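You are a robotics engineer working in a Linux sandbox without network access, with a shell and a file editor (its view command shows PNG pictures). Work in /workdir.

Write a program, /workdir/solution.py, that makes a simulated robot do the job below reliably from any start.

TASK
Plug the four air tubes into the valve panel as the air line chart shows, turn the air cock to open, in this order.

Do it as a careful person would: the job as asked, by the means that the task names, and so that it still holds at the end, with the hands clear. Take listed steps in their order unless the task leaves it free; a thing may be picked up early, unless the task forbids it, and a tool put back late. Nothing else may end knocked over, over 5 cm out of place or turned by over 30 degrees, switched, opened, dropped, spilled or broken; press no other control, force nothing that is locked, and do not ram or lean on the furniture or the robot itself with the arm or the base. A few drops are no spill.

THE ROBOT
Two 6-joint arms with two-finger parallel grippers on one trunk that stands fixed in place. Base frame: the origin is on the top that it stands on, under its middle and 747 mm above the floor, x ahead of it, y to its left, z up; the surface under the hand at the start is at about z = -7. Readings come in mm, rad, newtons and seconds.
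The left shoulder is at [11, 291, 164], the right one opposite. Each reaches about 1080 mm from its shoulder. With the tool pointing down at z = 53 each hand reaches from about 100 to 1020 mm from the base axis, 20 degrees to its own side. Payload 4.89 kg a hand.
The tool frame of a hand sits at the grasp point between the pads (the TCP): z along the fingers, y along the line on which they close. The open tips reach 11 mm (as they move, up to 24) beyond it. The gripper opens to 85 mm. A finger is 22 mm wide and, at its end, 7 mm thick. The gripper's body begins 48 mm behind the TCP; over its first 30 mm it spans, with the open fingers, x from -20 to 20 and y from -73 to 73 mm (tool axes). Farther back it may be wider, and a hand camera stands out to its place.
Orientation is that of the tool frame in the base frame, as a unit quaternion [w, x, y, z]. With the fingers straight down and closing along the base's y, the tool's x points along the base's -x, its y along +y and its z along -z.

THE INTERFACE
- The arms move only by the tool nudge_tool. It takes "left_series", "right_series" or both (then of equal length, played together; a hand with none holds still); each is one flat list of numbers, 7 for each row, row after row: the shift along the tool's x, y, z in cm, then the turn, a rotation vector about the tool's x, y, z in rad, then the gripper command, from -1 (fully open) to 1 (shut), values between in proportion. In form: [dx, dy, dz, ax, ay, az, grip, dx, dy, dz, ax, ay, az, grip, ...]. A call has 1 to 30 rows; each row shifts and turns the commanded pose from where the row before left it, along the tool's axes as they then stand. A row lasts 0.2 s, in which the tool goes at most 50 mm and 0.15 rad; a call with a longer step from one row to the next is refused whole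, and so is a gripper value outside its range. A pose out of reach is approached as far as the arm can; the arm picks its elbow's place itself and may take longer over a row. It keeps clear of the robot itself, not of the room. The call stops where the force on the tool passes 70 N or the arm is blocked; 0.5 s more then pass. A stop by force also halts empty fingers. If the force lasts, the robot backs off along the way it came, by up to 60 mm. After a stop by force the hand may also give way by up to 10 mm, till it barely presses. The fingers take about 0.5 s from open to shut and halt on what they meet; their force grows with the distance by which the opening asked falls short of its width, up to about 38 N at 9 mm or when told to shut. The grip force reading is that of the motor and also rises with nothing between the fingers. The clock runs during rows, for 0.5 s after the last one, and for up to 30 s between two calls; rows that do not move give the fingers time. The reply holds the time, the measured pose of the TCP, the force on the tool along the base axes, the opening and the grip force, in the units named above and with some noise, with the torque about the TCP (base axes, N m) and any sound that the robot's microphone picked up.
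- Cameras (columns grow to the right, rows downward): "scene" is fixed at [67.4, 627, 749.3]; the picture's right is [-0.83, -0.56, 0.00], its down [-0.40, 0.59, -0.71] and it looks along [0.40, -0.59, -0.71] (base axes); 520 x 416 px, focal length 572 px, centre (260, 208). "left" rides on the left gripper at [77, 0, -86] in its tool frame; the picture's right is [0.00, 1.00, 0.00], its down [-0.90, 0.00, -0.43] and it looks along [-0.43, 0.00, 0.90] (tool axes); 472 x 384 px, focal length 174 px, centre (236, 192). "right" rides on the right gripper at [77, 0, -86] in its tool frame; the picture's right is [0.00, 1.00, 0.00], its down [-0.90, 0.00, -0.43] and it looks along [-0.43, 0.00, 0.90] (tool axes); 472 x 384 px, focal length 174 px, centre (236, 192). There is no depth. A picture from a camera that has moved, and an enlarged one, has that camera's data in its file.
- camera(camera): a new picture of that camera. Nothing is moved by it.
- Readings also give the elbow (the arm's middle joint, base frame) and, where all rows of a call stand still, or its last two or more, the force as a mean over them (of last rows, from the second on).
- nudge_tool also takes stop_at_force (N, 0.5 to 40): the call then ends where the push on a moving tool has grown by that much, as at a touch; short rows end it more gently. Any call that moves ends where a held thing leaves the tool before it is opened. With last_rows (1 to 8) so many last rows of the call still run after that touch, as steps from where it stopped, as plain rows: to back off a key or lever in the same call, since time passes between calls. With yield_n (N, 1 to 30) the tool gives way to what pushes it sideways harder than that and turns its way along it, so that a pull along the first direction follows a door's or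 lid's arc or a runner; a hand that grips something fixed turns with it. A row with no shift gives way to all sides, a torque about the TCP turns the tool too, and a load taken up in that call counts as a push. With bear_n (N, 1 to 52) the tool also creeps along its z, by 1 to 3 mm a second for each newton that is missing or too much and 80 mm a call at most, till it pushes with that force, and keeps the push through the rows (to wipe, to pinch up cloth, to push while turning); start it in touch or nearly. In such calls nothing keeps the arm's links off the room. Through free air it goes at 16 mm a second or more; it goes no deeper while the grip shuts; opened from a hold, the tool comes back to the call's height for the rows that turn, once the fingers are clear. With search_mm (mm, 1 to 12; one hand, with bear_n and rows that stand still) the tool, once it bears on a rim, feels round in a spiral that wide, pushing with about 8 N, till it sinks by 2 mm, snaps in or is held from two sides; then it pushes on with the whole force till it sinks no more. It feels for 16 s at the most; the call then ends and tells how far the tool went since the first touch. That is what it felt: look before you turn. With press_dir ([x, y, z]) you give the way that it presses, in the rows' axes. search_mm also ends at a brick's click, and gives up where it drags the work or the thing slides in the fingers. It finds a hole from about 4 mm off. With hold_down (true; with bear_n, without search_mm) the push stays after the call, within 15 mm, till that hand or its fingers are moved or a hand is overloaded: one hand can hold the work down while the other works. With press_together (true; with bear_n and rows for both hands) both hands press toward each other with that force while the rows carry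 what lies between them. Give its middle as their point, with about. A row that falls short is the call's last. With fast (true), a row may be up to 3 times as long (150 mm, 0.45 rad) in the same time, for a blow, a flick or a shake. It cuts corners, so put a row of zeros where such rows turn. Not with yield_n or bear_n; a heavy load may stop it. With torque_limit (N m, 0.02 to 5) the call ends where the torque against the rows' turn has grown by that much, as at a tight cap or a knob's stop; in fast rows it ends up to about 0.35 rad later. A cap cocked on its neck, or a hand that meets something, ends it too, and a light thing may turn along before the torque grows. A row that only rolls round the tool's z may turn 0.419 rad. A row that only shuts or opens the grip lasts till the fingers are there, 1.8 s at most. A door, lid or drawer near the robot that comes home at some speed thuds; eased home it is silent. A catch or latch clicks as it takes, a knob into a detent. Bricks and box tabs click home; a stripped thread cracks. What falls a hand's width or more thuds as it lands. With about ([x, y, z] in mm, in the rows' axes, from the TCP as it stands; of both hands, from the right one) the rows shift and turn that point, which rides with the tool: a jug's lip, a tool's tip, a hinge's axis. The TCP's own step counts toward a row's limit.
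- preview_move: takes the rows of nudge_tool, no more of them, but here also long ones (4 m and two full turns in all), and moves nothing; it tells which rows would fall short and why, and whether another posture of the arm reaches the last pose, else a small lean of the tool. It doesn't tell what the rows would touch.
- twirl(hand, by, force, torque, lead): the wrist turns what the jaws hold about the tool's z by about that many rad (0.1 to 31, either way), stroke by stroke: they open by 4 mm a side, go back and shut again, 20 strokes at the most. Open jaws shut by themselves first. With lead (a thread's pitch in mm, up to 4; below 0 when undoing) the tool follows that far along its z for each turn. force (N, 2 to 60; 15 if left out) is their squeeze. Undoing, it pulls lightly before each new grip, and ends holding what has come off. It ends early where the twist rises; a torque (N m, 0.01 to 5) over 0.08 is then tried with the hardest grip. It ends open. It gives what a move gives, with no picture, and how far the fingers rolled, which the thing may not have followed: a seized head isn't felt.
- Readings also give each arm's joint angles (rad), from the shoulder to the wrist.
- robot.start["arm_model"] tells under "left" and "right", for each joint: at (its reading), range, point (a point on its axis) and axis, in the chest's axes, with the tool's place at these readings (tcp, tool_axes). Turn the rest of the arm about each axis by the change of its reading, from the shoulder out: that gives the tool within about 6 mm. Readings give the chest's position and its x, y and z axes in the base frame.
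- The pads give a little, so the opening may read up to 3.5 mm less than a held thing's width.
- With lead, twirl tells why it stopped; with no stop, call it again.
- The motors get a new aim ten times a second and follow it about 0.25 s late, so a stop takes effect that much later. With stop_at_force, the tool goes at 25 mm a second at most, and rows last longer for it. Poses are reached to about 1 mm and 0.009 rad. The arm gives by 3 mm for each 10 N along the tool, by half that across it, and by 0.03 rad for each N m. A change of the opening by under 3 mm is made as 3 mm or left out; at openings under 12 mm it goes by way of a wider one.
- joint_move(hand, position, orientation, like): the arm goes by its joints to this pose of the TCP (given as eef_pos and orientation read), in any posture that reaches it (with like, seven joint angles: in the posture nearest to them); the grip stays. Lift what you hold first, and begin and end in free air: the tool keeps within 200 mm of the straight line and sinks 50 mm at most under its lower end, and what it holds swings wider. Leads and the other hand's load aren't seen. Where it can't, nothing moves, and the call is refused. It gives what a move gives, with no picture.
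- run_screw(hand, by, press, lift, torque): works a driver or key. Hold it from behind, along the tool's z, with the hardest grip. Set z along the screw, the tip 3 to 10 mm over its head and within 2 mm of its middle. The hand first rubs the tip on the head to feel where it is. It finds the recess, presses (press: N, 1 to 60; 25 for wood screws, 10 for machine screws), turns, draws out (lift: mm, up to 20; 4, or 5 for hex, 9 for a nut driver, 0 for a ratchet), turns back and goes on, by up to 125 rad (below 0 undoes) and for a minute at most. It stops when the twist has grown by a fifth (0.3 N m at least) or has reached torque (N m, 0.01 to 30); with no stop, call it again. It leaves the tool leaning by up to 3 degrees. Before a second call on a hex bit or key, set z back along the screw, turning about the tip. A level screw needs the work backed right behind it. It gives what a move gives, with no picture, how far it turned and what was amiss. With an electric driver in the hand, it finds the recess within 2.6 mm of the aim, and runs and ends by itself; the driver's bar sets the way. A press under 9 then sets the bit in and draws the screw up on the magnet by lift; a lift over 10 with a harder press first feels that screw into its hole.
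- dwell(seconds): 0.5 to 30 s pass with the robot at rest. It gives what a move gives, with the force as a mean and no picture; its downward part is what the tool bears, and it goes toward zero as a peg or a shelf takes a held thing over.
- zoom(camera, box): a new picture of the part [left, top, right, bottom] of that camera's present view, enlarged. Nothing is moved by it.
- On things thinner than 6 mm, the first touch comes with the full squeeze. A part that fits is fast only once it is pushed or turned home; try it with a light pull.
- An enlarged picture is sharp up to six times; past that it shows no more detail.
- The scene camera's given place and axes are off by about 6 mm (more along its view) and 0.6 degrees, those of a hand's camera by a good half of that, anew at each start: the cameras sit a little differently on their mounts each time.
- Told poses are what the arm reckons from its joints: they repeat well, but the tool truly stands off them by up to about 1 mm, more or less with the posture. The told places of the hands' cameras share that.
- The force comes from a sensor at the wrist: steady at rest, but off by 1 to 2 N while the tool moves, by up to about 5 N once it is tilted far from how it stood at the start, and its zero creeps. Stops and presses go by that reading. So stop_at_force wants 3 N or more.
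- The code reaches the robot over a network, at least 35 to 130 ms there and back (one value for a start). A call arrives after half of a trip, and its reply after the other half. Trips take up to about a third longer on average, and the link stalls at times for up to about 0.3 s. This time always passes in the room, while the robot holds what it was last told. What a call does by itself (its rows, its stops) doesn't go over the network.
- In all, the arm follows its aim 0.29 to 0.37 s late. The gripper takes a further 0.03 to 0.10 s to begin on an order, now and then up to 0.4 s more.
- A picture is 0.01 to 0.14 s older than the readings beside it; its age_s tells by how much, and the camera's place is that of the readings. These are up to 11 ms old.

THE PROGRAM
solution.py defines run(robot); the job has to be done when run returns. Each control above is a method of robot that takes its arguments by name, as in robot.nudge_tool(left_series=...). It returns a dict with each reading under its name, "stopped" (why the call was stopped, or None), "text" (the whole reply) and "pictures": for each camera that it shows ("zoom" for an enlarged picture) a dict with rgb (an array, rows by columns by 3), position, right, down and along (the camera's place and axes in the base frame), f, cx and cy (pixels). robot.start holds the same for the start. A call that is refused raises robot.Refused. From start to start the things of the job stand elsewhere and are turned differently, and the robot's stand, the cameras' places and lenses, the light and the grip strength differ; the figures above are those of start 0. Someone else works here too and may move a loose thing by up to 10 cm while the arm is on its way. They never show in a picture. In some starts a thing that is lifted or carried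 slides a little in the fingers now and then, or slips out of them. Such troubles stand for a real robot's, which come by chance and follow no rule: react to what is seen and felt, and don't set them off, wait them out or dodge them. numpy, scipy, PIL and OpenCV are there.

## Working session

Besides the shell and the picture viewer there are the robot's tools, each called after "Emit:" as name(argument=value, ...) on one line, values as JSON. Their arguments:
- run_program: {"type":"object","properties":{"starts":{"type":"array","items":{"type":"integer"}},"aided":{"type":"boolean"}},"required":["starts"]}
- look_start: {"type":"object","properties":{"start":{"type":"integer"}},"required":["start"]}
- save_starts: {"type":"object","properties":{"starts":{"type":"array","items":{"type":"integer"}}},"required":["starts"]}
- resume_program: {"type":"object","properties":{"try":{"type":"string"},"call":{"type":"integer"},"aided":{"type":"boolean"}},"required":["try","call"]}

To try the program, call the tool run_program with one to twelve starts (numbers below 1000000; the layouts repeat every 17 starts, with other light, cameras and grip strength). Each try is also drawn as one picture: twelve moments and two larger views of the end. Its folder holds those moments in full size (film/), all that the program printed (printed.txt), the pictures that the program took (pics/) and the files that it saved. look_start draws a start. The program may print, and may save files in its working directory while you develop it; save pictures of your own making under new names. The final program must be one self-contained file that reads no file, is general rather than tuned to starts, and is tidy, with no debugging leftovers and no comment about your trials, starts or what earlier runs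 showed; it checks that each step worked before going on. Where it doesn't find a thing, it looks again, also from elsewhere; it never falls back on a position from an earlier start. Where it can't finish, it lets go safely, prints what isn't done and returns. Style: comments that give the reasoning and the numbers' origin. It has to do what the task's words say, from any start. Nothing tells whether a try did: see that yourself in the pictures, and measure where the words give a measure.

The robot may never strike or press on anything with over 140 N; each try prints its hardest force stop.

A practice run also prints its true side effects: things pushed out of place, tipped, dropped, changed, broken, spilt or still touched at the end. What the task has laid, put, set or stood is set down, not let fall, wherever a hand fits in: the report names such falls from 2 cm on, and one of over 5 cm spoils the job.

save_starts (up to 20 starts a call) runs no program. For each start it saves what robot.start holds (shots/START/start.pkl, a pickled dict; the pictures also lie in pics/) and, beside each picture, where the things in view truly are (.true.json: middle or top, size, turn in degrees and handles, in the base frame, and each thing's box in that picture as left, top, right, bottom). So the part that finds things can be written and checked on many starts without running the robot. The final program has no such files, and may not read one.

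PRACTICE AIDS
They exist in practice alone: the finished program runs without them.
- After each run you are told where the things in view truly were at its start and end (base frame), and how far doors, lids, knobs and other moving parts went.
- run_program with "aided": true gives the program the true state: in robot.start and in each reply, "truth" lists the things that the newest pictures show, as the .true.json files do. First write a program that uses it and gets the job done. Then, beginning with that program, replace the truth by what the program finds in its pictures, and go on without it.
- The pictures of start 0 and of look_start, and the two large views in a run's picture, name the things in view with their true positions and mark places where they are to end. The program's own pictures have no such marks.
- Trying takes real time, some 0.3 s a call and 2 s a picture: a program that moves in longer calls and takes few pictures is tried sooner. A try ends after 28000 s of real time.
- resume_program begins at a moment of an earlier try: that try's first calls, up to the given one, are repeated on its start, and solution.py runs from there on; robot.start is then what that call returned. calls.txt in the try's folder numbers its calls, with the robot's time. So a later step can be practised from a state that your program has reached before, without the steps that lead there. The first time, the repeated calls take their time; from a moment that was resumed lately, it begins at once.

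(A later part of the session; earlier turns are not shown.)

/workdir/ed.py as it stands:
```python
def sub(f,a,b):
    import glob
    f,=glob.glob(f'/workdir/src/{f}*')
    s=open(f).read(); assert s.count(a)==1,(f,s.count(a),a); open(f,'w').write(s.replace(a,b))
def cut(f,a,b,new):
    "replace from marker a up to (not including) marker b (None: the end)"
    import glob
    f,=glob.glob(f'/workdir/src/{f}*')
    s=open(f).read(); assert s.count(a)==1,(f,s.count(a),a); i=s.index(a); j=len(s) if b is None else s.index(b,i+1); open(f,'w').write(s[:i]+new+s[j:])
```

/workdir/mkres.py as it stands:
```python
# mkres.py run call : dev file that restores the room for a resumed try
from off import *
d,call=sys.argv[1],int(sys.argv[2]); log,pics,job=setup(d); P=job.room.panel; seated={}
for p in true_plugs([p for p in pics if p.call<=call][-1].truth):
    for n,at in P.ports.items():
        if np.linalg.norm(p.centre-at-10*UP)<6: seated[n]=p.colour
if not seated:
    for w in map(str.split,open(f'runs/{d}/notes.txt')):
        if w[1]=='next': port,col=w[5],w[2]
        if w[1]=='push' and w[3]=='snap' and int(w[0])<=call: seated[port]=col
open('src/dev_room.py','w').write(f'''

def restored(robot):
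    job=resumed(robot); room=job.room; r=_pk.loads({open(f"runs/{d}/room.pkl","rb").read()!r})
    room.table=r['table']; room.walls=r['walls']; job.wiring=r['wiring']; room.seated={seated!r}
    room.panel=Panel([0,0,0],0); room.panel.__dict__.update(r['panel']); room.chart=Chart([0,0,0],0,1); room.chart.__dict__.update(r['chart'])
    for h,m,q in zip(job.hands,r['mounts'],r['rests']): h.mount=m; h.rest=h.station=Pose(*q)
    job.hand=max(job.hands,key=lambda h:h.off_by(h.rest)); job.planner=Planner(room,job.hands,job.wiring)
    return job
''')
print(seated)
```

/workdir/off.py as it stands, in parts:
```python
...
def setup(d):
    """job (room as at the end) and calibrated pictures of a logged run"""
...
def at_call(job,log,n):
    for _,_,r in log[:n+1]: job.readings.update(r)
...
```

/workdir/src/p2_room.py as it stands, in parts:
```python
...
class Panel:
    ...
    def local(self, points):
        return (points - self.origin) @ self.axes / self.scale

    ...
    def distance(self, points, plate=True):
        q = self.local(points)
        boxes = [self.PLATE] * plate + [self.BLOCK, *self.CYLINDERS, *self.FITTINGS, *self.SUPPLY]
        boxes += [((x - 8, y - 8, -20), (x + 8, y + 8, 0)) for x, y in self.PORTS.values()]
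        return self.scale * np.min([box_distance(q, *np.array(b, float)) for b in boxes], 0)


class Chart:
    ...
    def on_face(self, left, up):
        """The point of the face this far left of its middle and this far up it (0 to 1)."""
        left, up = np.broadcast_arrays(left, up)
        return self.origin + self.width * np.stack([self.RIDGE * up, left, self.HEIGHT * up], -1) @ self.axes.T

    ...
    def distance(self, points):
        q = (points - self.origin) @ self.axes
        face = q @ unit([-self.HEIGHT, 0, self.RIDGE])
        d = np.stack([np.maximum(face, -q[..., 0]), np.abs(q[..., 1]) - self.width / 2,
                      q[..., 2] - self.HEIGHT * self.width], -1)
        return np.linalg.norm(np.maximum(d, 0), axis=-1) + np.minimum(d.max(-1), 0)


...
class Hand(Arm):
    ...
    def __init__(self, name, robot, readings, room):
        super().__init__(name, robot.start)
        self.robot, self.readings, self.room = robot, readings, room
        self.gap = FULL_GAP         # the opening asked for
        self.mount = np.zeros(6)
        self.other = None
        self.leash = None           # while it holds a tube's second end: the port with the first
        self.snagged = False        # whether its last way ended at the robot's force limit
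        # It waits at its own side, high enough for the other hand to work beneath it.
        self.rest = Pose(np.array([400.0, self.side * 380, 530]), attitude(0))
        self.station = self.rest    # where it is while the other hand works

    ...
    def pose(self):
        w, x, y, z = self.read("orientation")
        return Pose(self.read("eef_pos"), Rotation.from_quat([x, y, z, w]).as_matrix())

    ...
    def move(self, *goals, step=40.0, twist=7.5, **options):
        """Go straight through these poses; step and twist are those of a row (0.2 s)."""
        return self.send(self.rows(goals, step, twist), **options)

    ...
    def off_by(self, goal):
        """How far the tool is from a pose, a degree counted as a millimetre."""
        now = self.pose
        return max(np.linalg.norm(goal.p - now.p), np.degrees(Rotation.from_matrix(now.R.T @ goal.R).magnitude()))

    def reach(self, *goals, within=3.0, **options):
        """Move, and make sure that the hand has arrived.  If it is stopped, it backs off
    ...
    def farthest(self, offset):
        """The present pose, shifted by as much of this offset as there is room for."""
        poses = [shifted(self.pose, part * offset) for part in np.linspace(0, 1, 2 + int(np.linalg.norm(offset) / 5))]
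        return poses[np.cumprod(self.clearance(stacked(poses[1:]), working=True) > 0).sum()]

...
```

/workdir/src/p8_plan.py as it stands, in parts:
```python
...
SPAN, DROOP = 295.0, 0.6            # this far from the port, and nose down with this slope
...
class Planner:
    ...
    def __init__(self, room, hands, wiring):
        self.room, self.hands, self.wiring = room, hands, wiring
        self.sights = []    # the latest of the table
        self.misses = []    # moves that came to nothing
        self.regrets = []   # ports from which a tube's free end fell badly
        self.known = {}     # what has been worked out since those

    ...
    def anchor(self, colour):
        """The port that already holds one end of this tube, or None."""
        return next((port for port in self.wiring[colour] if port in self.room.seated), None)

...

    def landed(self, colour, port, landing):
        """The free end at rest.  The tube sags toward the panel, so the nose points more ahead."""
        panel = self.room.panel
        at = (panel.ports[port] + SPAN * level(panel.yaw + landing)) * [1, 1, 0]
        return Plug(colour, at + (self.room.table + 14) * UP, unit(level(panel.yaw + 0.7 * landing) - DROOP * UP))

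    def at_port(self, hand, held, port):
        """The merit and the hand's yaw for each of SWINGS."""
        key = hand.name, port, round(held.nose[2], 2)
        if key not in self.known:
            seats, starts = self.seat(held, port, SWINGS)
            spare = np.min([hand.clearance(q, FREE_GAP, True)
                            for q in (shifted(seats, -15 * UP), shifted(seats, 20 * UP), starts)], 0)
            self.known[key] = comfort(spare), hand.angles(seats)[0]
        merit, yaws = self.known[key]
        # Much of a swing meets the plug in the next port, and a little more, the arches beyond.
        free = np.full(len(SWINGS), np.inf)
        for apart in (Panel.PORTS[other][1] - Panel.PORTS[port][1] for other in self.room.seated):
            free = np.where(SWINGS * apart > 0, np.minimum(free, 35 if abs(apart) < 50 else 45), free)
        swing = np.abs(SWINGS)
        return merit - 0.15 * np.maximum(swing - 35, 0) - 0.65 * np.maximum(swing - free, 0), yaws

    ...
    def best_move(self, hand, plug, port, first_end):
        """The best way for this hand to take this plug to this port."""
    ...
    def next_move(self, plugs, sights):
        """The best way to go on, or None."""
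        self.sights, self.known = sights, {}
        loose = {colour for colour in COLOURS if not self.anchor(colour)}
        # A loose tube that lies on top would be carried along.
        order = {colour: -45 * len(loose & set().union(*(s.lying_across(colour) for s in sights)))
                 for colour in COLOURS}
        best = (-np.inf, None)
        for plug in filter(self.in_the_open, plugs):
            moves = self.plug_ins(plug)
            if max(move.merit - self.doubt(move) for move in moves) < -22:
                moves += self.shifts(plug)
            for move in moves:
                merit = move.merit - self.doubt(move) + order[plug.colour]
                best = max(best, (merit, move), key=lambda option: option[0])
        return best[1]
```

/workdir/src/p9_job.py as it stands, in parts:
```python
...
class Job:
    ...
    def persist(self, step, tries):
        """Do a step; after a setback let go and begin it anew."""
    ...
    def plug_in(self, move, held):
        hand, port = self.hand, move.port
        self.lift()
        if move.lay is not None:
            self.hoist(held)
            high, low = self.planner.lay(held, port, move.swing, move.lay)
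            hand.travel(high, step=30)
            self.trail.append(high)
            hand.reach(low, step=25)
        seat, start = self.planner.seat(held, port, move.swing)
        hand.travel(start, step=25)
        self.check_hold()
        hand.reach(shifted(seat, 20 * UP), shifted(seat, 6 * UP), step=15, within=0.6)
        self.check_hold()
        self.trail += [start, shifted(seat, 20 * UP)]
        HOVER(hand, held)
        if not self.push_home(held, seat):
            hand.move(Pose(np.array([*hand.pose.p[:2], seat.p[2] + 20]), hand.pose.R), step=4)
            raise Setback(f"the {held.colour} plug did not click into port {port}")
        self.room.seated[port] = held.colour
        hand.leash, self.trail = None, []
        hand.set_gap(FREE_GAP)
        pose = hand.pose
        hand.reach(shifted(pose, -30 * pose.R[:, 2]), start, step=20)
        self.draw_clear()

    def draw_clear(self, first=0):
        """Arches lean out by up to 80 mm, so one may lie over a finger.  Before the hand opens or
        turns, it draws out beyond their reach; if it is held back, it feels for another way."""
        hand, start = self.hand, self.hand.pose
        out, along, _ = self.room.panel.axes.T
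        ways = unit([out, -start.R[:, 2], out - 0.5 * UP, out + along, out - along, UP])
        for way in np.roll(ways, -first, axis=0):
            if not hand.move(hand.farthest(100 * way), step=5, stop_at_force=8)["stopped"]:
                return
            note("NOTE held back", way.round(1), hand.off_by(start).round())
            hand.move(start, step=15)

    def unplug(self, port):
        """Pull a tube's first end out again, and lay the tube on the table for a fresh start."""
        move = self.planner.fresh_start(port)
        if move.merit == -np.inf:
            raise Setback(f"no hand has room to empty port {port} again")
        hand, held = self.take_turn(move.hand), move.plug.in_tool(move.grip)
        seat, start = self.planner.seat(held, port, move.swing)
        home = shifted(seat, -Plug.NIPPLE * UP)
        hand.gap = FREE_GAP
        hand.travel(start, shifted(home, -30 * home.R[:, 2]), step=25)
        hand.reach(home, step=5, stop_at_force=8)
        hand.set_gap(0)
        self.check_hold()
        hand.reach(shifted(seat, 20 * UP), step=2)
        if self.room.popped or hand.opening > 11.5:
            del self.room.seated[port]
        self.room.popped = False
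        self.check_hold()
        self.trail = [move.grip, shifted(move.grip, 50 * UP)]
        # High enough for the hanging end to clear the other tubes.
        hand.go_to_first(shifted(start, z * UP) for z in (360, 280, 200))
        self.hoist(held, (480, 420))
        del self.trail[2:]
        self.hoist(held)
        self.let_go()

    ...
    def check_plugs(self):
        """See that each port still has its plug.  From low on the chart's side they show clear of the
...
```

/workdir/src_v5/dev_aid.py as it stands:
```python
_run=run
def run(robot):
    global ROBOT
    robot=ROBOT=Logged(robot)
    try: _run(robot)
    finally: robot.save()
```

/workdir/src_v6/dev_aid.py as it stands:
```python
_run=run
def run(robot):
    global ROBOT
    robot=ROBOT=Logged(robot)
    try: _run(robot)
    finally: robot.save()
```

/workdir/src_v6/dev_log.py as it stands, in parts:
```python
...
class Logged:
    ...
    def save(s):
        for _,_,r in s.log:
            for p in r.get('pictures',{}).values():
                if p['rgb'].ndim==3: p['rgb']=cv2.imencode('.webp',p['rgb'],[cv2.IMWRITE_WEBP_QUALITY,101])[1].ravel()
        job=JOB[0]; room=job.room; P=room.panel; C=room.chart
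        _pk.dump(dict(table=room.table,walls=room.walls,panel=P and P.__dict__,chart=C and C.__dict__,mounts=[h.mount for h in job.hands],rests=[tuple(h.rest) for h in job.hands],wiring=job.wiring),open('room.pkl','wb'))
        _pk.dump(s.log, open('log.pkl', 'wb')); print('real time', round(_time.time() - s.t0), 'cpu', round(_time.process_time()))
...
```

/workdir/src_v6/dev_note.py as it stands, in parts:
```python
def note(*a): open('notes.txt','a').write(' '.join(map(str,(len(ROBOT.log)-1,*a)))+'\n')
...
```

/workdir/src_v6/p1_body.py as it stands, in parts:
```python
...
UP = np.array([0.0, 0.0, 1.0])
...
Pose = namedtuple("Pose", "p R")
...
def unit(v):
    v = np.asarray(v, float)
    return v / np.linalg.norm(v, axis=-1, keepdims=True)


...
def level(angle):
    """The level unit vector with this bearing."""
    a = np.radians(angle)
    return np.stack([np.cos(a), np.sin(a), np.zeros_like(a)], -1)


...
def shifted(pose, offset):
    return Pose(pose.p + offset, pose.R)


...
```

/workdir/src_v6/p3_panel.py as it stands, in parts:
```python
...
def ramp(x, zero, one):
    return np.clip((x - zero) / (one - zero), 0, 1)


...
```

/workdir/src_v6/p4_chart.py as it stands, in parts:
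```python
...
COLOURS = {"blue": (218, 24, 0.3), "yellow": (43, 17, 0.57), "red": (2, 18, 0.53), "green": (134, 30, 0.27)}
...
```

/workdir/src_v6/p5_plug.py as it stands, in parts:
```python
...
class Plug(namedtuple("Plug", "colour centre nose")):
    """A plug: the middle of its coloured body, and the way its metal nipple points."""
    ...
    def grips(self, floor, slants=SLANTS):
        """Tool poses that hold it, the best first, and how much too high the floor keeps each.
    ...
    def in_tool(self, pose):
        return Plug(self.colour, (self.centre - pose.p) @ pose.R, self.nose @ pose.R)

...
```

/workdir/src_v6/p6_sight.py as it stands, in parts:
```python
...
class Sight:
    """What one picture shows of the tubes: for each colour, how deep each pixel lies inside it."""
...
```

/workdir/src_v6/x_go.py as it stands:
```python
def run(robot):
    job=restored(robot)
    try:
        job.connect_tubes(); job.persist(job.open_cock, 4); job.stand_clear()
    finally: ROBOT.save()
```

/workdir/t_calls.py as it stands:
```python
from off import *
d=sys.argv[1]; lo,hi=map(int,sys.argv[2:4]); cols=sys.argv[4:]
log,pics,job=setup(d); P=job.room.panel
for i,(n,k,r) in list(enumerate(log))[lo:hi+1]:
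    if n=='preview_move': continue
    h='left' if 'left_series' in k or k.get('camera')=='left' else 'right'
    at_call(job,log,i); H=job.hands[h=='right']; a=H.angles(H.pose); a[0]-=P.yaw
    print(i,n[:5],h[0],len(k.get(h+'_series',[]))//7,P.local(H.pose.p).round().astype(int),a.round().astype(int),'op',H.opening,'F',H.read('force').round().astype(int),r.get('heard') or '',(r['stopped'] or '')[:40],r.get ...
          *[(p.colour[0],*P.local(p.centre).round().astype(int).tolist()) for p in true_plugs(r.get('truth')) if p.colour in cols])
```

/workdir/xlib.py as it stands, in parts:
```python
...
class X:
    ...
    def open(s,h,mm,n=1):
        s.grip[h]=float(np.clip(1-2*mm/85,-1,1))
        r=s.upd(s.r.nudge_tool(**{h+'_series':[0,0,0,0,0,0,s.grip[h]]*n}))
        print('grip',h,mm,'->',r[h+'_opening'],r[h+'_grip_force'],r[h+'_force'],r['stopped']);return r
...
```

```bash
cd /workdir && python t_calls.py 034_start1015 178 196 | cut -c1-150; grep -E "next|seen" runs/034_start1015/notes.txt | cut -c1-150; echo; grep -E "next|seen|SETB" runs/034_start1032/notes.txt | cut -c1-150
```

```text
178 nudge r 30 [148  12 309] [100 -50  24] op 12.9 F [ 0 -1 -1]   286.2
179 nudge r 6 [138  16 299] [139 -60  29] op 12.9 F [ 0 -1  0]   288.1
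180 nudge r 9 [139  15  90] [139 -60  29] op 12.9 F [0 0 2]   290.6
182 nudge r 5 [ 71 -89  68] [135 -45   0] op 12.9 F [0 0 0]   292.5
183 nudge r 7 [ 13 -29  45] [135 -45   0] op 12.9 F [0 0 0]   294.7
184 nudge r 1 [ 12 -30  44] [135 -45   0] op 12.9 F [0 0 0]   295.8
185 nudge r 3 [ 13 -31  24] [135 -47   0] op 12.9 F [0 1 2] snap stopped in row 3 (right hand): it sank a 302.0
186 nudge r 1 [ 13 -31  24] [135 -47   0] op 21.7 F [0 1 0]   303.1
187 nudge r 6 [ 39 -56  35] [134 -43   0] op 21.7 F [-5  6 -7]  stopped in row 6 (right hand): the force 305.9
188 nudge r 2 [ 14 -32  24] [135 -48   0] op 21.7 F [2 0 0]   308.1
189 nudge r 1 [ 14 -32  24] [135 -48   0] op 21.7 F [2 0 1]   309.0
190 nudge r 21 [ 22 -32  24] [135 -48   0] op 21.7 F [ 1 -3  0]  stopped in row 4 (right hand): the force 310.4
191 nudge r 1 [ 13 -31  24] [135 -47   0] op 21.7 F [1 0 0]   311.4
192 nudge r 21 [ 68 -86  95] [135 -48   0] op 21.7 F [ 0 -1  0]   316.3
194 nudge r 26 [208 -92  82] [-24  53   0] op 85.1 F [0 0 1]   322.8
195 zoom r 0 [208 -92  82] [-24  53   0] op 85.1 F [0 0 1]   None
60 seen [('b', 111, 271, 3), ('b', 108, -128, 15), ('y', 166, 92, 6), ('y', 320, -279, 14), ('r', 221, 231, 8), ('r', 165, -169, 3)]
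60 next blue -3 left C swing 45.0 lay -20.0 slant 45 
97 seen [('b', 86, -402, 28)]
97 next blue -14 left 1 swing 15.0 lay None slant 45 landed r 282 b -75 (lay -20.0) nose -48 tilt 28 z 7
134 seen [('b', 102, -396, 35)]
134 next blue 0 right 1 swing 15.0 lay None slant 45 landed r 280 b -72 (lay None) nose -56 tilt 35 z 16
162 seen [('y', 320, -279, 12), ('y', 166, 92, 5), ('r', 221, 230, 6), ('r', 166, -170, 3)]
162 next red -3 right 3 swing -45.0 lay 20.0 slant 45 
199 seen [('r', 220, 236, 25)]
199 next red -1 left D swing -25.0 lay None slant 37 landed r 322 b 49 (lay 20.0) nose 39 tilt 25 z 7
226 seen [('y', 319, -277, 10), ('y', 166, 94, -5)]
226 next yellow -3 right 2 swing -35.0 lay 30.0 slant 45 
256 seen [('y', 42, 331, 19)]
260 seen []
268 seen [('y', 42, 331, 21)]
296 seen [('y', 206, -198, 12), ('y', 219, 200, 15)]
296 next yellow -11 right A swing -45.0 lay 10.0 slant 45 
326 seen [('y', 226, 439, 15)]
326 next yellow 0 left 2 swing -15.0 lay None slant 45 landed r 316 b 49 (lay 10.0) nose 85 tilt 15 z 7
354 seen [('y', 251, 433, 26)]
354 next yellow 0 left 2 swing -15.0 lay None slant 45 landed r 327 b 46 (lay None) nose 73 tilt 26 z 8
360 SETBACK the yellow plug is not where it was seen
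370 seen [('y', 255, 433, 12)]
370 next yellow 0 left 2 swing -15.0 lay None slant 45 landed r 330 b 45 (lay None) nose 74 tilt 12 z 7
452 seen [('g', 97, 93, 1), ('g', 207, -276, 16)]
452 next green -3 left 4 swing 35.0 lay -30.0 slant 45 
486 seen [('g', 77, -361, 28)]
486 next green -1 right B swing 5.0 lay None slant 45 landed r 306 b -76 (lay -30.0) nose -103 tilt 28 z 7

60 seen [('b', 109, 275, 1), ('b', 105, -129, 5), ('y', 319, -282, 12), ('y', 165, 93, 8), ('r', 163, -171, 4), ('r', 221, 234, 0)]
60 next blue -3 right 1 swing -35.0 lay 30.0 slant 45 
90 seen []
90 SETBACK no loose plug was found where a hand can take it
94 seen []
94 SETBACK no loose plug was found where a hand can take it
102 seen [('b', 68, 366, 21)]
102 next blue -4 left C swing -15.0 lay None slant 30 landed r 308 b 78 (lay 30.0) nose 71 tilt 21 z 10
110 SETBACK no room for the left hand at the blue plug
139 seen [('b', 261, 202, 3), ('b', 227, -199, 20), ('y', 319, -282, 10), ('y', 165, 93, 6), ('r', 163, -171, 4), ('r', 220, 233, 2)]
139 next blue -3 left C swing 45.0 lay -20.0 slant 45 
173 seen [('b', 160, -342, 26)]
173 next blue 0 left 1 swing 15.0 lay None slant 45 landed r 260 b -57 (lay -20.0) nose 14 tilt 26 z 13
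199 seen [('y', 319, -285, 1), ('y', 166, 90, 1), ('r', 164, -175, -2), ('r', 222, 229, 4)]
199 next red -3 left D swing 25.0 lay -40.0 slant 45 
231 seen [('r', 158, -424, 28)]
231 next red 0 left 3 swing 15.0 lay None slant 45 landed r 266 b -58 (lay -40.0) nose -13 tilt 28 z 15
259 seen [('y', 319, -285, 3), ('y', 165, 90, 3)]
259 next yellow -3 right 2 swing -35.0 lay 30.0 slant 45 
289 seen [('y', 47, 332, 22)]
289 next yellow -31 right ~ swing None lay None slant 30 landed r 306 b 81 (lay 30.0) nose 91 tilt 22 z 7
294 SETBACK no clear way for the right hand
299 seen []
299 SETBACK no loose plug was found where a hand can take it
307 seen [('y', 47, 330, 21)]
307 next yellow -32 right ~ swing None lay None slant 30 landed r 304 b 82 (lay None) nose 89 tilt 21 z 9
312 SETBACK no clear way for the right hand
341 seen [('y', 219, 198, 22), ('y', 183, -202, -1)]
341 next yellow -13 left A swing -45.0 lay 20.0 slant 53 
374 seen [('y', 149, 480, 22)]
374 next yellow -3 left 2 swing 5.0 lay None slant 30 landed r 308 b 65 (lay 20.0) nose 74 tilt 22 z 7
380 SETBACK the yellow plug is not where it was seen
390 seen [('y', 166, 497, 15)]
390 next yellow -31 left ~ swing None lay None slant 15 landed r 330 b 63 (lay None) nose 83 tilt 15 z 7
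412 seen [('y', 256, 435, 3)]
412 next yellow -18 left 2 swing 5.0 lay None slant 22 landed r 333 b 45 (lay None) nose 56 tilt 3 z 7
418 SETBACK no room for the left hand at the yellow plug
428 seen [('y', 254, 439, 0)]
428 next yellow -30 left ~ swing None lay None slant 0 landed r 334 b 46 (lay None) nose 55 tilt 0 z 7
451 seen [('y', 284, 403, 2)]
451 next yellow -10 left 2 swing 5.0 lay None slant 22 landed r 332 b 38 (lay None) nose 47 tilt 2 z 7
457 SETBACK no room for the left hand at the yellow plug
486 seen [('y', 226, -199, 5), ('y', 305, 177, -2)]
486 next yellow -17 right 2 swing -35.0 lay 40.0 slant 37 
515 seen [('y', 196, 308, 10)]
515 next yellow -38 left ~ swing None lay None slant 0 landed r 337 b 56 (lay 40.0) nose 77 tilt 10 z 7
540 seen [('y', 243, 266, 4)]
540 next yellow -38 left ~ swing None lay None slant 0 landed r 334 b 46 (lay None) nose 59 tilt 4 z 7
562 seen [('y', 208, 295, 2)]
562 next yellow -38 left ~ swing None lay None slant 0 landed r 334 b 53 (lay None) nose 69 tilt 2 z 7
576 SETBACK the plugs stay where no hand can take them to their ports
586 seen [('y', 244, 265, 5)]
586 next yellow -39 right ~ swing None lay None slant 15 landed r 334 b 45 (lay None) nose 59 tilt 5 z 7
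604 seen [('y', 200, 304, 4)]
604 next yellow -40 right ~ swing None lay None slant 15 landed r 336 b 55 (lay None) nose 72 tilt 4 z 7
619 seen [('y', 237, 275, 6)]
619 next yellow -38 left ~ swing None lay None slant 0 landed r 336 b 47 (lay None) nose 61 tilt 6 z 7
636 SETBACK the plugs stay where no hand can take them to their ports
646 seen [('y', 208, 295, -1)]
646 next yellow -38 left ~ swing None lay None slant 0 landed r 333 b 53 (lay None) nose 69 tilt -1 z 7
668 seen [('y', 244, 264, 3)]
668 next yellow -38 left ~ swing None lay None slant 0 landed r 334 b 45 (lay None) nose 59 tilt 3 z 7
690 seen [('y', 209, 295, 1)]
690 next yellow -39 right ~ swing None lay None slant 15 landed r 334 b 53 (lay None) nose 69 tilt 1 z 7
703 SETBACK the plugs stay where no hand can take them to their ports
733 seen [('y', 76, -153, 9), ('y', 218, 199, 10)]
733 next yellow -25 left A swing -45.0 lay 20.0 slant 53 
766 seen [('y', 279, 413, 4)]
766 next yellow -6 left 2 swing 5.0 lay None slant 30 landed r 335 b 40 (lay 20.0) nose 55 tilt 4 z 7
848 seen [('g', 206, -277, 15), ('g', 106, 107, -5)]
848 next green -2 left 4 swing 35.0 lay -30.0 slant 45 
883 seen [('g', 181, -255, 31)]
883 next green 0 left B swing 15.0 lay None slant 45 landed r 261 b -48 (lay -30.0) nose -26 tilt 31 z 15
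```

```bash
cd /workdir && cat > t_fall.py <<'EOF'
import glob,sys,re,collections
R=collections.defaultdict(list)
for d in sorted(sum((glob.glob(f'runs/{a}_start*') for a in sys.argv[1:]),[])):
    s=int(d.split('start')[-1]); last=None; out=[]
    for w in map(str.split,open(d+'/notes.txt')):
        if w[1]!='next': continue
        if 'landed' in w and last:
            i=w.index('landed'); b=float(w[i+4]); out.append(f'{last[2][0]}{last[4][0].upper()}{last[5]}:{float(last[7]):.0f}{float(last[9])-float(last[7]):+.0f}>{b-float(last[7]):.0f}'+('' if last[11]=='45' else f's{last[11]}'))
        elif last: out.append(f'{last[2][0]}{last[4][0].upper()}{last[5]}:{float(last[7]):.0f}{float(last[9])-float(last[7]):+.0f}>?')
        last=w if w[9]!='None' else None
    R[s%17].append(' '.join(out))
for k in sorted(R):
    for l in R[k]: print(k,l)
EOF
python t_fall.py 030 031 032 034
```

```text
0 gRB:-35+65>? bR1:-35+65>89 yR2:-35+65>98 rLD:35-75>-87 gR4:-45+65>95
0 gRB:-35+65>? bR1:-35+65>89 rLD:35-75>-103 yR2:-35+65>94 gR4:-45+65>81
0 gRB:-35+65>? bR1:-35+65>94 rLD:35-75>-98 yR2:-35+65>94 gR4:-45+65>90
1 yR2:-35+65>83 gRB:-35+65>74s37 rR3:-35+65>87 bR1:-35+65>97
1 yR2:-35+65>84 rR3:-45+65>81 bR1:-35+65>103 gLB:45-65>-111s30
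1 yR2:-35+65>80 rR3:-45+65>88 bR1:-35+65>97 gRB:-35+65>76s37
2 rLD:35-65>-78 bLC:35-65>-88 yR2:-35+65>93 gRB:-35+75>110
2 rLD:35-65>-84 bR1:-35+65>86 yR2:-35+65>93 gRB:-35+75>106
2 rLD:35-65>-87 bR1:-35+65>85 yR2:-35+65>100 gRB:-35+75>110
3 rLD:35-65>-87 bLC:35-65>-100 yR2:-35+65>96 gRB:-45+65>98
3 rLD:35-65>-87 bLC:35-65>-92 yR2:-35+65>88 gRB:-45+65>78 gR4:-45+65>77
3 rLD:35-65>-92 bR1:-45+65>88 yR2:-35+65>99 gRB:-45+65>102s37
3 rLD:35-65>-87 bLC:35-65>-97 yR2:-35+65>92 gRB:-45+65>82
4 rLD:35-65>-85 bLC:35-65>-93 gRB:-45+65>100 yR2:-35+65>101
4 rLD:35-65>-86 gRB:-45+65>91 yR2:-35+65>108 bLC:35-65>-88 yLA:-55+65>94s37
4 rLD:35-65>-82 gRB:-45+65>87 yR2:-35+65>103 bR1:-35+65>100
5 gRB:-35+65>94 rLD:35-65>-87 bR1:-35+65>87 yR2:-35+65>86
5 gRB:-35+65>81 rLD:35-65>-85 bR1:-35+65>87 yR2:-35+65>122
6 gRB:-35+65>96 yR2:-35+65>94 bR1:-35+65>78s37 rRD:-45+65>81
6 gRB:-35+65>93 yR2:-35+65>97 rLD:35-65>-86 bR1:-35+65>79
7 bR1:-35+65>98 yR2:-35+65>92 rR3:-35+65>98 gRB:-45+65>95
7 bR1:-35+65>97 rR3:-35+65>87 gRB:-45+65>97
7 bR1:-35+65>97 rR3:-35+65>82 gRB:-45+65>96 yR2:-35+65>93
7 rLD:35-75>-91 bR1:-35+65>98 yR2:-35+65>96 gRB:-45+75>103
7 rLD:35-75>-94 gRB:-45+75>103 yR2:-35+65>96 bLC:35-75>-99
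8 bR1:-35+65>84 yR2:-35+65>86 rR3:-45+65>99 gRB:-35+65>96
8 bR1:-35+65>85 yR2:-35+65>89 rR3:-45+65>92 gRB:-35+65>99
9 rLD:35-65>-93 bLC:35-65>-84 yR2:-35+65>97 gL4:35-65>-98
9 rLD:35-65>-93 bLC:35-65>-85 yR2:-35+65>94 gRB:-45+65>95
9 rLD:35-65>-90 bLC:35-65>-85 yR2:-35+65>97 gRB:-45+65>101
10 rLD:35-65>-86 bLC:35-65>-94 gL4:35-65>-88 yL2:35-65>-81
10 bLC:35-65>-94 gL4:35-65>-88 rL3:45-65>-96 yL2:35-65>-90
11 bRC:45-65>-101 yL2:35-65>-97s53 gL4:35-65>-105s53 rRD:35-65>0
11 bRC:45-65>-96 yL2:35-65>-97s53 gL4:35-65>-105 rLD:35-75>-94s53
12 rLD:25-65>-73 yR2:-35+65>77 bR1:-35+75>87s30 gL4:35-65>-110
12 rLD:25-65>-84 bLC:45-65>-86 yR2:-35+65>? yLA:-55+65>113 gL4:35-65>-84
12 bLC:45-65>-120 rR3:-45+65>94 yR2:-35+65>? yRA:-45+55>94 gL4:35-65>-111
12 bR1:-35+65>113 bLC:45-65>-102 rLD:25-65>-83 yR2:-35+65>116 yLA:-45+65>110s53 yR2:-35+75>91s37 yLA:-45+65>85s53 gL4:35-65>-83
13 bR1:-35+65>91 gRB:-45+65>? rLD:35-65>-85 yR2:-35+65>74s30 gRB:-45+65>128s22 gL4:35-65>48 gRB:-45+65>92
13 rLD:35-65>-86 bR1:-35+65>102 gRB:-45+65>? gL4:35-65>45 yR2:-35+65>79
13 rLD:35-65>-85 bLC:35-65>-85 gRB:-45+65>81 yR2:-35+65>85
13 bR1:-35+65>102 gRB:-45+65>83 yR2:-35+65>81 rRD:-45+65>83
14 bR1:-35+65>97 rLD:35-65>? rR3:-45+65>93 gRB:-35+65>97 yR2:-35+65>103
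14 bR1:-35+65>91 rLD:35-65>? rR3:-45+65>127 gRB:-35+65>96 yR2:-35+65>99
15 bLC:35-75>-98 gL4:45-65>-99 rLD:35-75>-93 yR2:-35+65>98
15 bLC:35-75>-94 gL4:45-65>-96 rLD:35-75>-92 yR2:-35+65>98
16 gRB:-35+65>94 yR2:-35+65>92 bR1:-35+65>93 rLD:35-75>-102s30
16 gRB:-35+65>84 yR2:-35+65>94 bR1:-35+65>103 rLD:45-75>-94s22
```

```bash
cd /workdir && cat > t_sh.py <<'EOF'
from off import *
log,pics,job=setup('034_start1032'); room=job.room; P=room.panel; pl=job.planner
room.seated={'1':'blue','C':'blue','D':'red','3':'red','2':'yellow'}; at_call(job,log,515)
pl.sights=[Sight(p,room) for p in pics if p.call<=515][-4:] if 0 else [Sight(p,room) for p in [p for p in pics if p.call<=515][-4:]]
print([ (h.name,pl.at_port(h,Plug('yellow',np.zeros(3),unit([1,0,1.])) if 0 else pl.landed('yellow','2',40).in_tool(Pose(*[a[0] for a in pl.landed('yellow','2',40).grips(room.table)[0]])),'A')[0].round()) for h in job.hands])
for r,tilt,nose in ((335,3,lambda b:b+14),(335,3,lambda b:b),(320,15,lambda b:b),(295,31,lambda b:.7*b),(300,3,lambda b:b-30),(300,3,lambda b:b+40)):
    for h in job.hands:
        out=[]
        for b in range(-80,91,10):
            c=(P.ports['2']+r*level(P.yaw+b))*[1,1,0]+(room.table+7+7*(tilt>20))*UP
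            p=Plug('yellow',c,unit(level(P.yaw+nose(b))-np.tan(np.radians(tilt))*UP))
            m=pl.best_move(h,p,'A',False).merit
            out.append('   c' if room.chart.distance(p.tip)<10 else '   .' if m==-np.inf else f'{m:4.0f}')
        print(r,f'{tilt:2}',f'{nose(0):3.0f}',h.name[0],''.join(out))
print(' '*12,''.join(f'{b:4}' for b in range(-80,91,10)))
print(P.local(room.chart.on_face([-.5,.5],[0,0])).round(),[P.local(h.base).round() for h in job.hands])
EOF
python t_sh.py; grep -h -A3 -E "next .* ~ " runs/03[0-4]_*/notes.txt | grep -c xx; python - <<'EOF'
import glob
for d in sorted(glob.glob('runs/03[0124]_*')):
    L=[l.split() for l in open(d+'/notes.txt') if ' next ' in l]
    for a,b in zip(L,L[1:]):
        if a[5]=='~' and 'landed' in a and 'landed' in b and '1032' not in d:
            f=lambda w:' '.join(w[w.index('landed')+1:][:4]+w[w.index('nose'):][:4])
            print(d[-4:],a[2][0],a[3],f(a),'->',f(b),b[3],b[5])
EOF
```

```text
[('left', array([-20., -11., -inf, -inf, -inf, -inf, -inf, -inf, -inf, -inf, -inf,
       -inf, -inf, -inf])), ('right', array([-inf, -inf,  -6.,  -2.,  -0.,   0.,   0.,  -0., -inf, -inf, -inf,
       -inf, -inf, -inf]))]
335  3  14 l    .   .   .   .   .   c   c   c   c   c   c   c   .   .   .   .   .   .
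335  3  14 r    . -10  -4 -11 -11   c   c   c   c   c   c   c   .   .   .   .   .   .
335  3   0 l    .   .   .   .   .   c   c   c   c   c   c   c   .   .   .   .   .   .
335  3   0 r    .  -8  -4  -4  -4   c   c   c   c   c   c   c   .   .   .   .   .   .
320 15   0 l    .   .   .   .   .   c   c   c   c   c   c   c   .   .   .   .   .   .
320 15   0 r    .  -5  -1  -2  -2   c   c   c   c   c   c   c   .   .   .   .   .   .
295 31   0 l    .   .   .   .   .   .   c   c   c   c   c   .   .   .   .   .   .   .
295 31   0 r    .  -1  -1  -1  -1  -1   c   c   c   c   c  -1  -1  -1  -2  -4  -5   .
300  3 -30 l    .   .   .   .   .   .   c   c   c   c   c   .   .   .   .   .   .   .
300  3 -30 r    .  -1  -1  -1  -1  -1   c   c   c   c   c  -4 -11   .   .   .   .   .
300  3  40 l    .   .   .   .   .   .   c   c   c   c   .   .   .   .   .   .   .   .
300  3  40 r    . -19  -4 -11 -11 -11   c   c   c   c   .   .   .   .   .   .   .   .
              -80 -70 -60 -50 -40 -30 -20 -10   0  10  20  30  40  50  60  70  80  90
[[ 301. -176.  -52.]
 [ 322.  267.  -52.]] [array([-82., 349., 126.]), array([-259., -506.,  126.])]
0
t109 b -27 r 304 b 63 nose 8 tilt -3 -> r 298 b 53 nose 31 tilt 29 0 C
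t110 g -27 r 308 b 61 nose -43 tilt -33 -> r 305 b 65 nose 60 tilt 39 0 4
rt12 b -26 r 302 b 52 nose -11 tilt 5 -> r 304 b 49 nose 26 tilt 39 0 C
art3 g -26 r 152 b 53 nose 5 tilt 14 -> r 235 b 55 nose 2 tilt 20 -8 4
art4 g -27 r 301 b 55 nose 16 tilt 6 -> r 297 b 45 nose 24 tilt 23 0 4
t173 g -26 r 286 b 33 nose 9 tilt -12 -> r 295 b 45 nose 24 tilt -18 -29 ~
t173 g -29 r 295 b 45 nose 24 tilt -18 -> r 297 b 60 nose 70 tilt 18 -28 ~
t173 g -28 r 297 b 60 nose 70 tilt 18 -> r 290 b 45 nose 49 tilt 19 -2 4
t173 g -29 r 291 b 45 nose 45 tilt 11 -> r 295 b 59 nose 68 tilt 12 -31 ~
t173 g -31 r 295 b 59 nose 68 tilt 12 -> r 291 b 45 nose 45 tilt 13 -28 ~
t179 r -27 r 254 b -58 nose -2 tilt 17 -> r 296 b -45 nose -17 tilt 22 0 3
t182 y -30 r 332 b 58 nose 77 tilt 11 -> r 333 b 57 nose 71 tilt 2 -30 ~
t182 y -30 r 333 b 57 nose 71 tilt 2 -> r 331 b 46 nose -124 tilt -12 -30 ~
t182 y -30 r 331 b 46 nose -124 tilt -12 -> r 333 b 39 nose 49 tilt 4 -10 2
1005 g -28 r 282 b 75 nose 98 tilt 30 -> r 280 b 61 nose 73 tilt 22 -2 4
1007 y -32 r 257 b 39 nose -45 tilt -8 -> r 299 b 38 nose -23 tilt 16 -33 ~
1007 y -33 r 299 b 38 nose -23 tilt 16 -> r 312 b 53 nose 1 tilt 17 -31 ~
1007 y -31 r 312 b 53 nose 1 tilt 17 -> r 288 b 38 nose -27 tilt 15 -7 2
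1010 g -27 r 309 b 51 nose -2 tilt -3 -> r 301 b 38 nose -3 tilt 9 -1 4
1024 y -29 r 312 b 68 nose 57 tilt 25 -> r 302 b 53 nose 29 tilt 32 -1 A
1024 b -27 r 307 b 65 nose 11 tilt 2 -> r 298 b 53 nose 28 tilt 29 0 C
1027 b -25 r 305 b 63 nose 5 tilt -3 -> r 302 b 54 nose 6 tilt 5 -15 C
1027 g -27 r 310 b 58 nose 4 tilt 0 -> r 317 b 57 nose 47 tilt 23 0 4
1033 b -28 r 296 b 67 nose 14 tilt 7 -> r 294 b 53 nose 32 tilt 29 0 C
1044 g -27 r 312 b 58 nose 7 tilt -1 -> r 317 b 59 nose 48 tilt 23 0 4
```

```bash
cd /workdir && python - <<'EOF'
import glob,numpy as np
D=[]
for d in sorted(glob.glob('runs/03[0124]_*')):
    L=[l.split() for l in open(d+'/notes.txt') if ' next ' in l]
    for a,w in zip(L,L[1:]):
        if a[9]!='None' and 'landed' in w:
            i=w.index('landed'); j=w.index('nose'); D.append((float(w[i+4]),float(w[i+2]),float(w[j+1]),float(w[j+3]),float(w[3]),w[5]=='~'))
D=np.array(D)
for lo,hi in((-100,-70),(-70,-55),(-55,-30),(30,50),(50,60),(60,70),(70,100)):
    m=D[(D[:,0]>=lo)&(D[:,0]<hi)]
    print(lo,hi,len(m),'r',np.percentile(m[:,1],[10,50,90]).round(),'nose',np.percentile(m[:,2],[10,50,90]).round(),'tilt',np.percentile(m[:,3],[10,50,90]).round(),'shift',m[:,5].sum())
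EOF
```

```text
-100 -70 3 r [286. 301. 305.] nose [-109. -103.  -59.] tilt [20. 28. 28.] shift 0.0
-70 -55 30 r [259. 292. 305.] nose [-63. -35.  -8.] tilt [19. 27. 33.] shift 0.0
-55 -30 37 r [260. 281. 301.] nose [-35. -21.  -7.] tilt [25. 30. 34.] shift 0.0
30 50 37 r [287. 298. 324.] nose [ 3. 21. 47.] tilt [ 4. 27. 36.] shift 2.0
50 60 47 r [283. 298. 310.] nose [ 5. 31. 42.] tilt [ 4. 27. 32.] shift 7.0
60 70 34 r [295. 304. 311.] nose [12. 44. 56.] tilt [ 4. 29. 38.] shift 5.0
70 100 11 r [284. 306. 312.] nose [63. 85. 95.] tilt [19. 22. 34.] shift 1.0
```

```bash
cd /workdir && python - <<'EOF'
from ed import *
cut('p8','    def landed(self','    def at_port','''    def landed(self, colour, port, landing):
        """The free end at rest.  A tube sags toward the panel, so the nose points down and more
        ahead; not so if it lies along the panel, or has been bent so that it stretches out flat."""
        panel, span = self.room.panel, self.spans[colour]
        sag = ramp(span, 335, 305)
        way = landing * (1 - 0.45 * sag * ramp(abs(landing), 78, 50))
        at = (panel.ports[port] + span * level(panel.yaw + landing)) * [1, 1, 0]
        return Plug(colour, at + (self.room.table + 7 + 7 * sag) * UP, unit(level(panel.yaw + way) - sag * DROOP * UP))

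''')
sub('p8',"        self.known = {}     # what has","        self.spans = dict.fromkeys(COLOURS, SPAN)   # how far each tube has been seen to reach\n        self.known = {}     # what has")
sub('p8',"""        for plug in filter(self.in_the_open, plugs):
""","""        for plug in filter(self.in_the_open, plugs):
            if plug.colour not in loose:
                span = plug.centre - self.room.panel.ports[self.anchor(plug.colour)]
                self.spans[plug.colour] = np.clip(np.hypot(*span[:2]), SPAN, 335)
""")
cut('p9',"""        pose = hand.pose
        hand.reach(shifted(pose, -30 * pose.R[:, 2]), start, step=20)""","    def unplug",
'''        self.draw_clear()

    def draw_clear(self, first=0):
        """Arches lean out by up to 80 mm, so one may lie over a finger, and a tube may wedge between
        the knuckles.  Before the hand opens or turns, it draws gently back along its fingers and
        then out of the arches' reach.  If it is held, it returns and feels for another way."""
        hand, start = self.hand, self.hand.pose
        out, along, _ = self.room.panel.axes.T
        ways = [(55, out), (100, out), (30, out - 0.3 * UP), (55, out + along), (55, out - along), (80, UP)]
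        for back, way in ways[first % len(ways):] + ways[:first % len(ways)]:
            trail = []
            for offset in (-back * start.R[:, 2], 120 * unit(way)):
                trail.insert(0, hand.pose)
                if hand.move(hand.farthest(offset), step=5, stop_at_force=10)["stopped"]:
                    break
            else:
                return
            note("NOTE held back", back, way.round(1), hand.off_by(start).round())
            hand.move(*trail, step=15)
        hand.snagged = True

''')
sub('p2',"# whether its last way ended at the robot's force limit","# whether something held it back on its last way")
EOF
python mkres.py 034_start1015 186; cat > src/x_go1.py <<'EOF'
def run(robot):
    job=restored(robot)
    try:
        job.draw_clear(); job.persist(job.survey, 6); job.check_plugs()
    finally: ROBOT.save()
EOF
./build.sh src/dev_log.py src/dev_note.py src/dev_resume.py src/dev_room.py src/x_go1.py
```

```text
{'C': 'blue', '1': 'blue', '3': 'red'}
```

Emit:
resume_program(try="034_start1015", call=186, aided=true)

```text
start 1015: the program ran to its end; ended at 329 s after 18 calls; force stops 0; side effects: none; picture: runs/035_start1015/film.png
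truly, at the start (base frame, mm): blue air tube middle [272.0, 190.0, -4.0]; blue air plug middle [256.0, 389.0, -1.0], turned -5.0 degrees; blue air plug middle [332.0, 1.0, -1.0], turned -146.0 degrees; yellow air tube middle [456.0, 67.0, -4.0]; yellow air plug middle [338.0, 227.0, -1.0], turned -122.0 degrees; yellow air plug middle [562.0, -102.0, -1.0], turned 25.0 degrees; red air tube middle [385.0, 172.0, -1.0]; red air plug middle [367.0, 372.0, -1.0], turned 7.0 degrees; red air plug middle [392.0, -29.0, -1.0], turned 179.0 degrees; green air tube middle [497.0, 64.0, -1.0]; green air plug middle [402.0, 236.0, -1.0], turned -161.0 degrees; green air plug middle [618.0, -89.0, 0.0], turned -70.0 degrees; air cock middle [276.0, -156.0, 36.0], turned to 0.0 degrees (shut 0.0, open 90.0); air line chart middle [583.0, 226.0, 127.0], turned -81.0 degrees
truly, at the end (base frame, mm): blue air tube middle [238.0, 62.0, 142.0]; blue air plug middle [195.0, 156.0, 50.0], turned -137.0 degrees; blue air plug middle [238.0, -1.0, 50.0], turned 54.0 degrees; yellow air tube middle [456.0, 67.0, -4.0]; yellow air plug middle [338.0, 227.0, -1.0], turned -122.0 degrees; yellow air plug middle [563.0, -102.0, -1.0], turned 26.0 degrees; red air tube middle [261.0, 223.0, 79.0]; red air plug middle [208.0, 91.0, 50.0], turned 155.0 degrees; red air plug middle [361.0, 370.0, 2.0], turned -27.0 degrees; green air tube middle [497.0, 64.0, -1.0]; green air plug middle [402.0, 236.0, -1.0], turned -161.0 degrees; green air plug middle [618.0, -89.0, 0.0], turned -70.0 degrees; air cock middle [276.0, -156.0, 36.0], turned to 0.0 degrees (shut 0.0, open 90.0); air line chart middle [583.0, 226.0, 127.0], turned -81.0 degrees
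truly, parts that move: air cock turns from 0 (shut) to 90 (open) degrees: 0 at the start, 0 to 0 on the way, 0 at the end
real time 28 cpu 1
```

```bash
cd /workdir && python t_calls.py 035_start1015 1 8 | cut -c1-150; cut -c1-200 runs/035_start1015/notes.txt; python mkres.py 034_start1032 509;  python t_calls.py 034_start1032 505 512 | cut -c1-150; ./build.sh src/dev_log.py src/dev_note.py src/dev_resume.py src/dev_room.py src/x_go.py
```

```text
1 nudge r 12 [ 26 -44  40] [135 -46   0] op 21.7 F [-2  2 -4]  stopped in row 8 (right hand): the force 306.6
2 nudge r 2 [ 13 -31  25] [135 -47   0] op 21.7 F [0 0 1]   307.8
3 nudge r 21 [ 67 -85  97] [135 -47   0] op 21.7 F [0 0 0]   312.7
4 nudge r 25 [193 -85  97] [135 -47   0] op 21.7 F [-1  0  0]   318.4
6 nudge r 20 [ 282 -123  277] [ 0 11  0] op 85.1 F [0 1 0]   323.3
7 zoom r 0 [ 282 -123  277] [ 0 11  0] op 85.1 F [0 1 0]   None
8 zoom r 0 [ 282 -123  277] [ 0 11  0] op 85.1 F [0 1 0]   None
1 NOTE held back 55 [1.  0.2 0. ] 23.0
15 check {'C': 1.0, '1': 1.0, '3': 0.99}
{'1': 'blue', 'C': 'blue', 'D': 'red', '3': 'red', '2': 'yellow', 'A': 'yellow'}
505 nudge r 6 [ 84 -42  70] [145 -60   0] op 13.2 F [2 3 1]   737.7
506 nudge r 7 [18  6 44] [145 -60   0] op 13.2 F [2 2 1]   739.8
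507 nudge r 1 [18  5 44] [145 -60   0] op 13.2 F [2 2 0]   740.7
508 nudge r 3 [18  5 24] [145 -61   0] op 12.8 F [2 2 2] snap stopped in row 3 (right hand): it sank a 746.4
509 nudge r 1 [19  6 24] [145 -61   0] op 21.2 F [3 6 2]   747.5
510 nudge r 5 [ 84 -42  69] [145 -60   0] op 21.6 F [2 2 1]   750.0
511 nudge r 20 [183 -43  70] [145 -60   0] op 21.6 F [1 2 1]   754.7
```

```bash
cd /workdir && sed -i "s/, 'A': 'yellow'}/}/" src/dev_room.py && grep -o "room.seated=.*" src/dev_room.py && ./build.sh src/dev_log.py src/dev_note.py src/dev_resume.py src/dev_room.py src/x_go.py
```

```text
room.seated={'1': 'blue', 'C': 'blue', 'D': 'red', '3': 'red', '2': 'yellow'}
```

Emit:
resume_program(try="034_start1032", call=511)

```text
start 1032: the program ran to its end; ended at 1082 s after 209 calls; force stops 0; side effects: none; picture: runs/036_start1032/film.png
truly, at the start (base frame, mm): blue air tube middle [272.0, 190.0, -4.0]; blue air plug middle [256.0, 389.0, -1.0], turned -5.0 degrees; blue air plug middle [332.0, 1.0, -1.0], turned -146.0 degrees; yellow air tube middle [456.0, 67.0, -4.0]; yellow air plug middle [338.0, 227.0, -1.0], turned -122.0 degrees; yellow air plug middle [562.0, -102.0, -1.0], turned 25.0 degrees; red air tube middle [385.0, 172.0, -1.0]; red air plug middle [367.0, 373.0, -1.0], turned 7.0 degrees; red air plug middle [392.0, -28.0, -1.0], turned 179.0 degrees; green air tube middle [497.0, 64.0, -1.0]; green air plug middle [402.0, 236.0, -1.0], turned -161.0 degrees; green air plug middle [618.0, -89.0, 0.0], turned -70.0 degrees; air cock middle [276.0, -156.0, 36.0], turned to 0.0 degrees (shut 0.0, open 90.0); air line chart middle [583.0, 226.0, 127.0], turned -81.0 degrees
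truly, at the end (base frame, mm): blue air tube middle [171.0, 94.0, 111.0]; blue air plug middle [195.0, 156.0, 50.0], turned 148.0 degrees; blue air plug middle [239.0, -1.0, 50.0], turned 66.0 degrees; yellow air tube middle [202.0, 228.0, 143.0]; yellow air plug middle [179.0, 288.0, 50.0], turned 147.0 degrees; red air tube middle [246.0, -7.0, 141.0]; red air plug middle [208.0, 90.0, 51.0], turned -95.0 degrees; red air plug middle [253.0, -70.0, 50.0], turned 31.0 degrees; green air tube middle [231.0, 126.0, 141.0]; green air plug middle [193.0, 219.0, 50.0], turned -5.0 degrees; green air plug middle [215.0, 57.0, 50.0], turned -18.0 degrees; air cock middle [309.0, -177.0, 36.0], turned to 90.0 degrees (shut 0.0, open 90.0)
truly, parts that move: air cock turns from 0 (shut) to 90 (open) degrees: 0 at the start, 0 to 90 on the way, 90 at the end
real time 480 cpu 19
```

```bash
cd /workdir && grep -E "next|SETB|NOTE|check" runs/036_start1032/notes.txt | cut -c1-150
```

```text
4 next yellow -47 left ~ swing None lay None slant 15 landed r 334 b 56 (lay None) nose 78 tilt 12 z 9
29 next yellow -14 right A swing 5.0 lay None slant 45 landed r 271 b -27 (lay None) nose -50 tilt 14 z 9
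43 SETBACK the right hand holds no plug (opening 5.7 mm)
50 next yellow -23 right A swing -15.0 lay None slant 22 landed r 283 b -29 (lay None) nose -47 tilt -9 z 7
84 NOTE beside [ 379. -283.  -44.] 
84 NOTE freeing [44, 56, 76, 80, 86] 2 23.0
131 next green -2 left 4 swing 35.0 lay -30.0 slant 45 
165 next green 0 right B swing 15.0 lay None slant 45 landed r 256 b -47 (lay -30.0) nose -48 tilt 41 z 18
190 check {'1': 1.0, 'C': 1.0, 'D': 1.0, '3': 1.0, '2': 1.0, 'A': 1.0, '4': 0.99, 'B': 0.99}
199 NOTE turn [-14.9  11.6   2.3]  []
200 NOTE turn [-2.  -0.7 -0.6] stopped in row 22 (right hand): the forc []
```

View /workdir/runs/036_start1032/film.png

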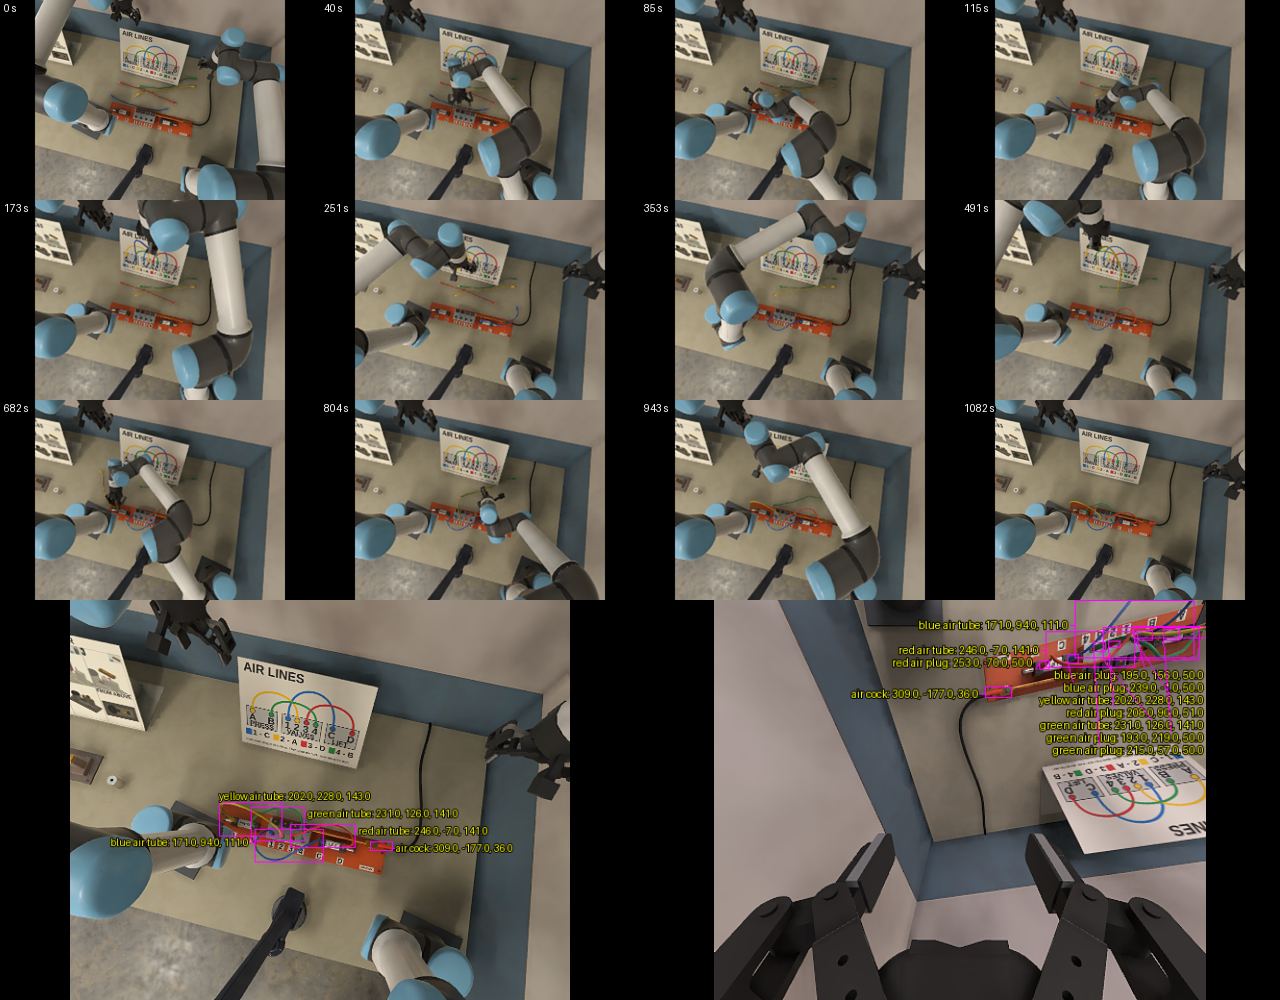

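```bash
cd /workdir && ./build.sh src/dev_log.py src/dev_note.py src/dev_aid.py && rm -rf src_v7 && cp -r src src_v7
```

```text
(no output)
```

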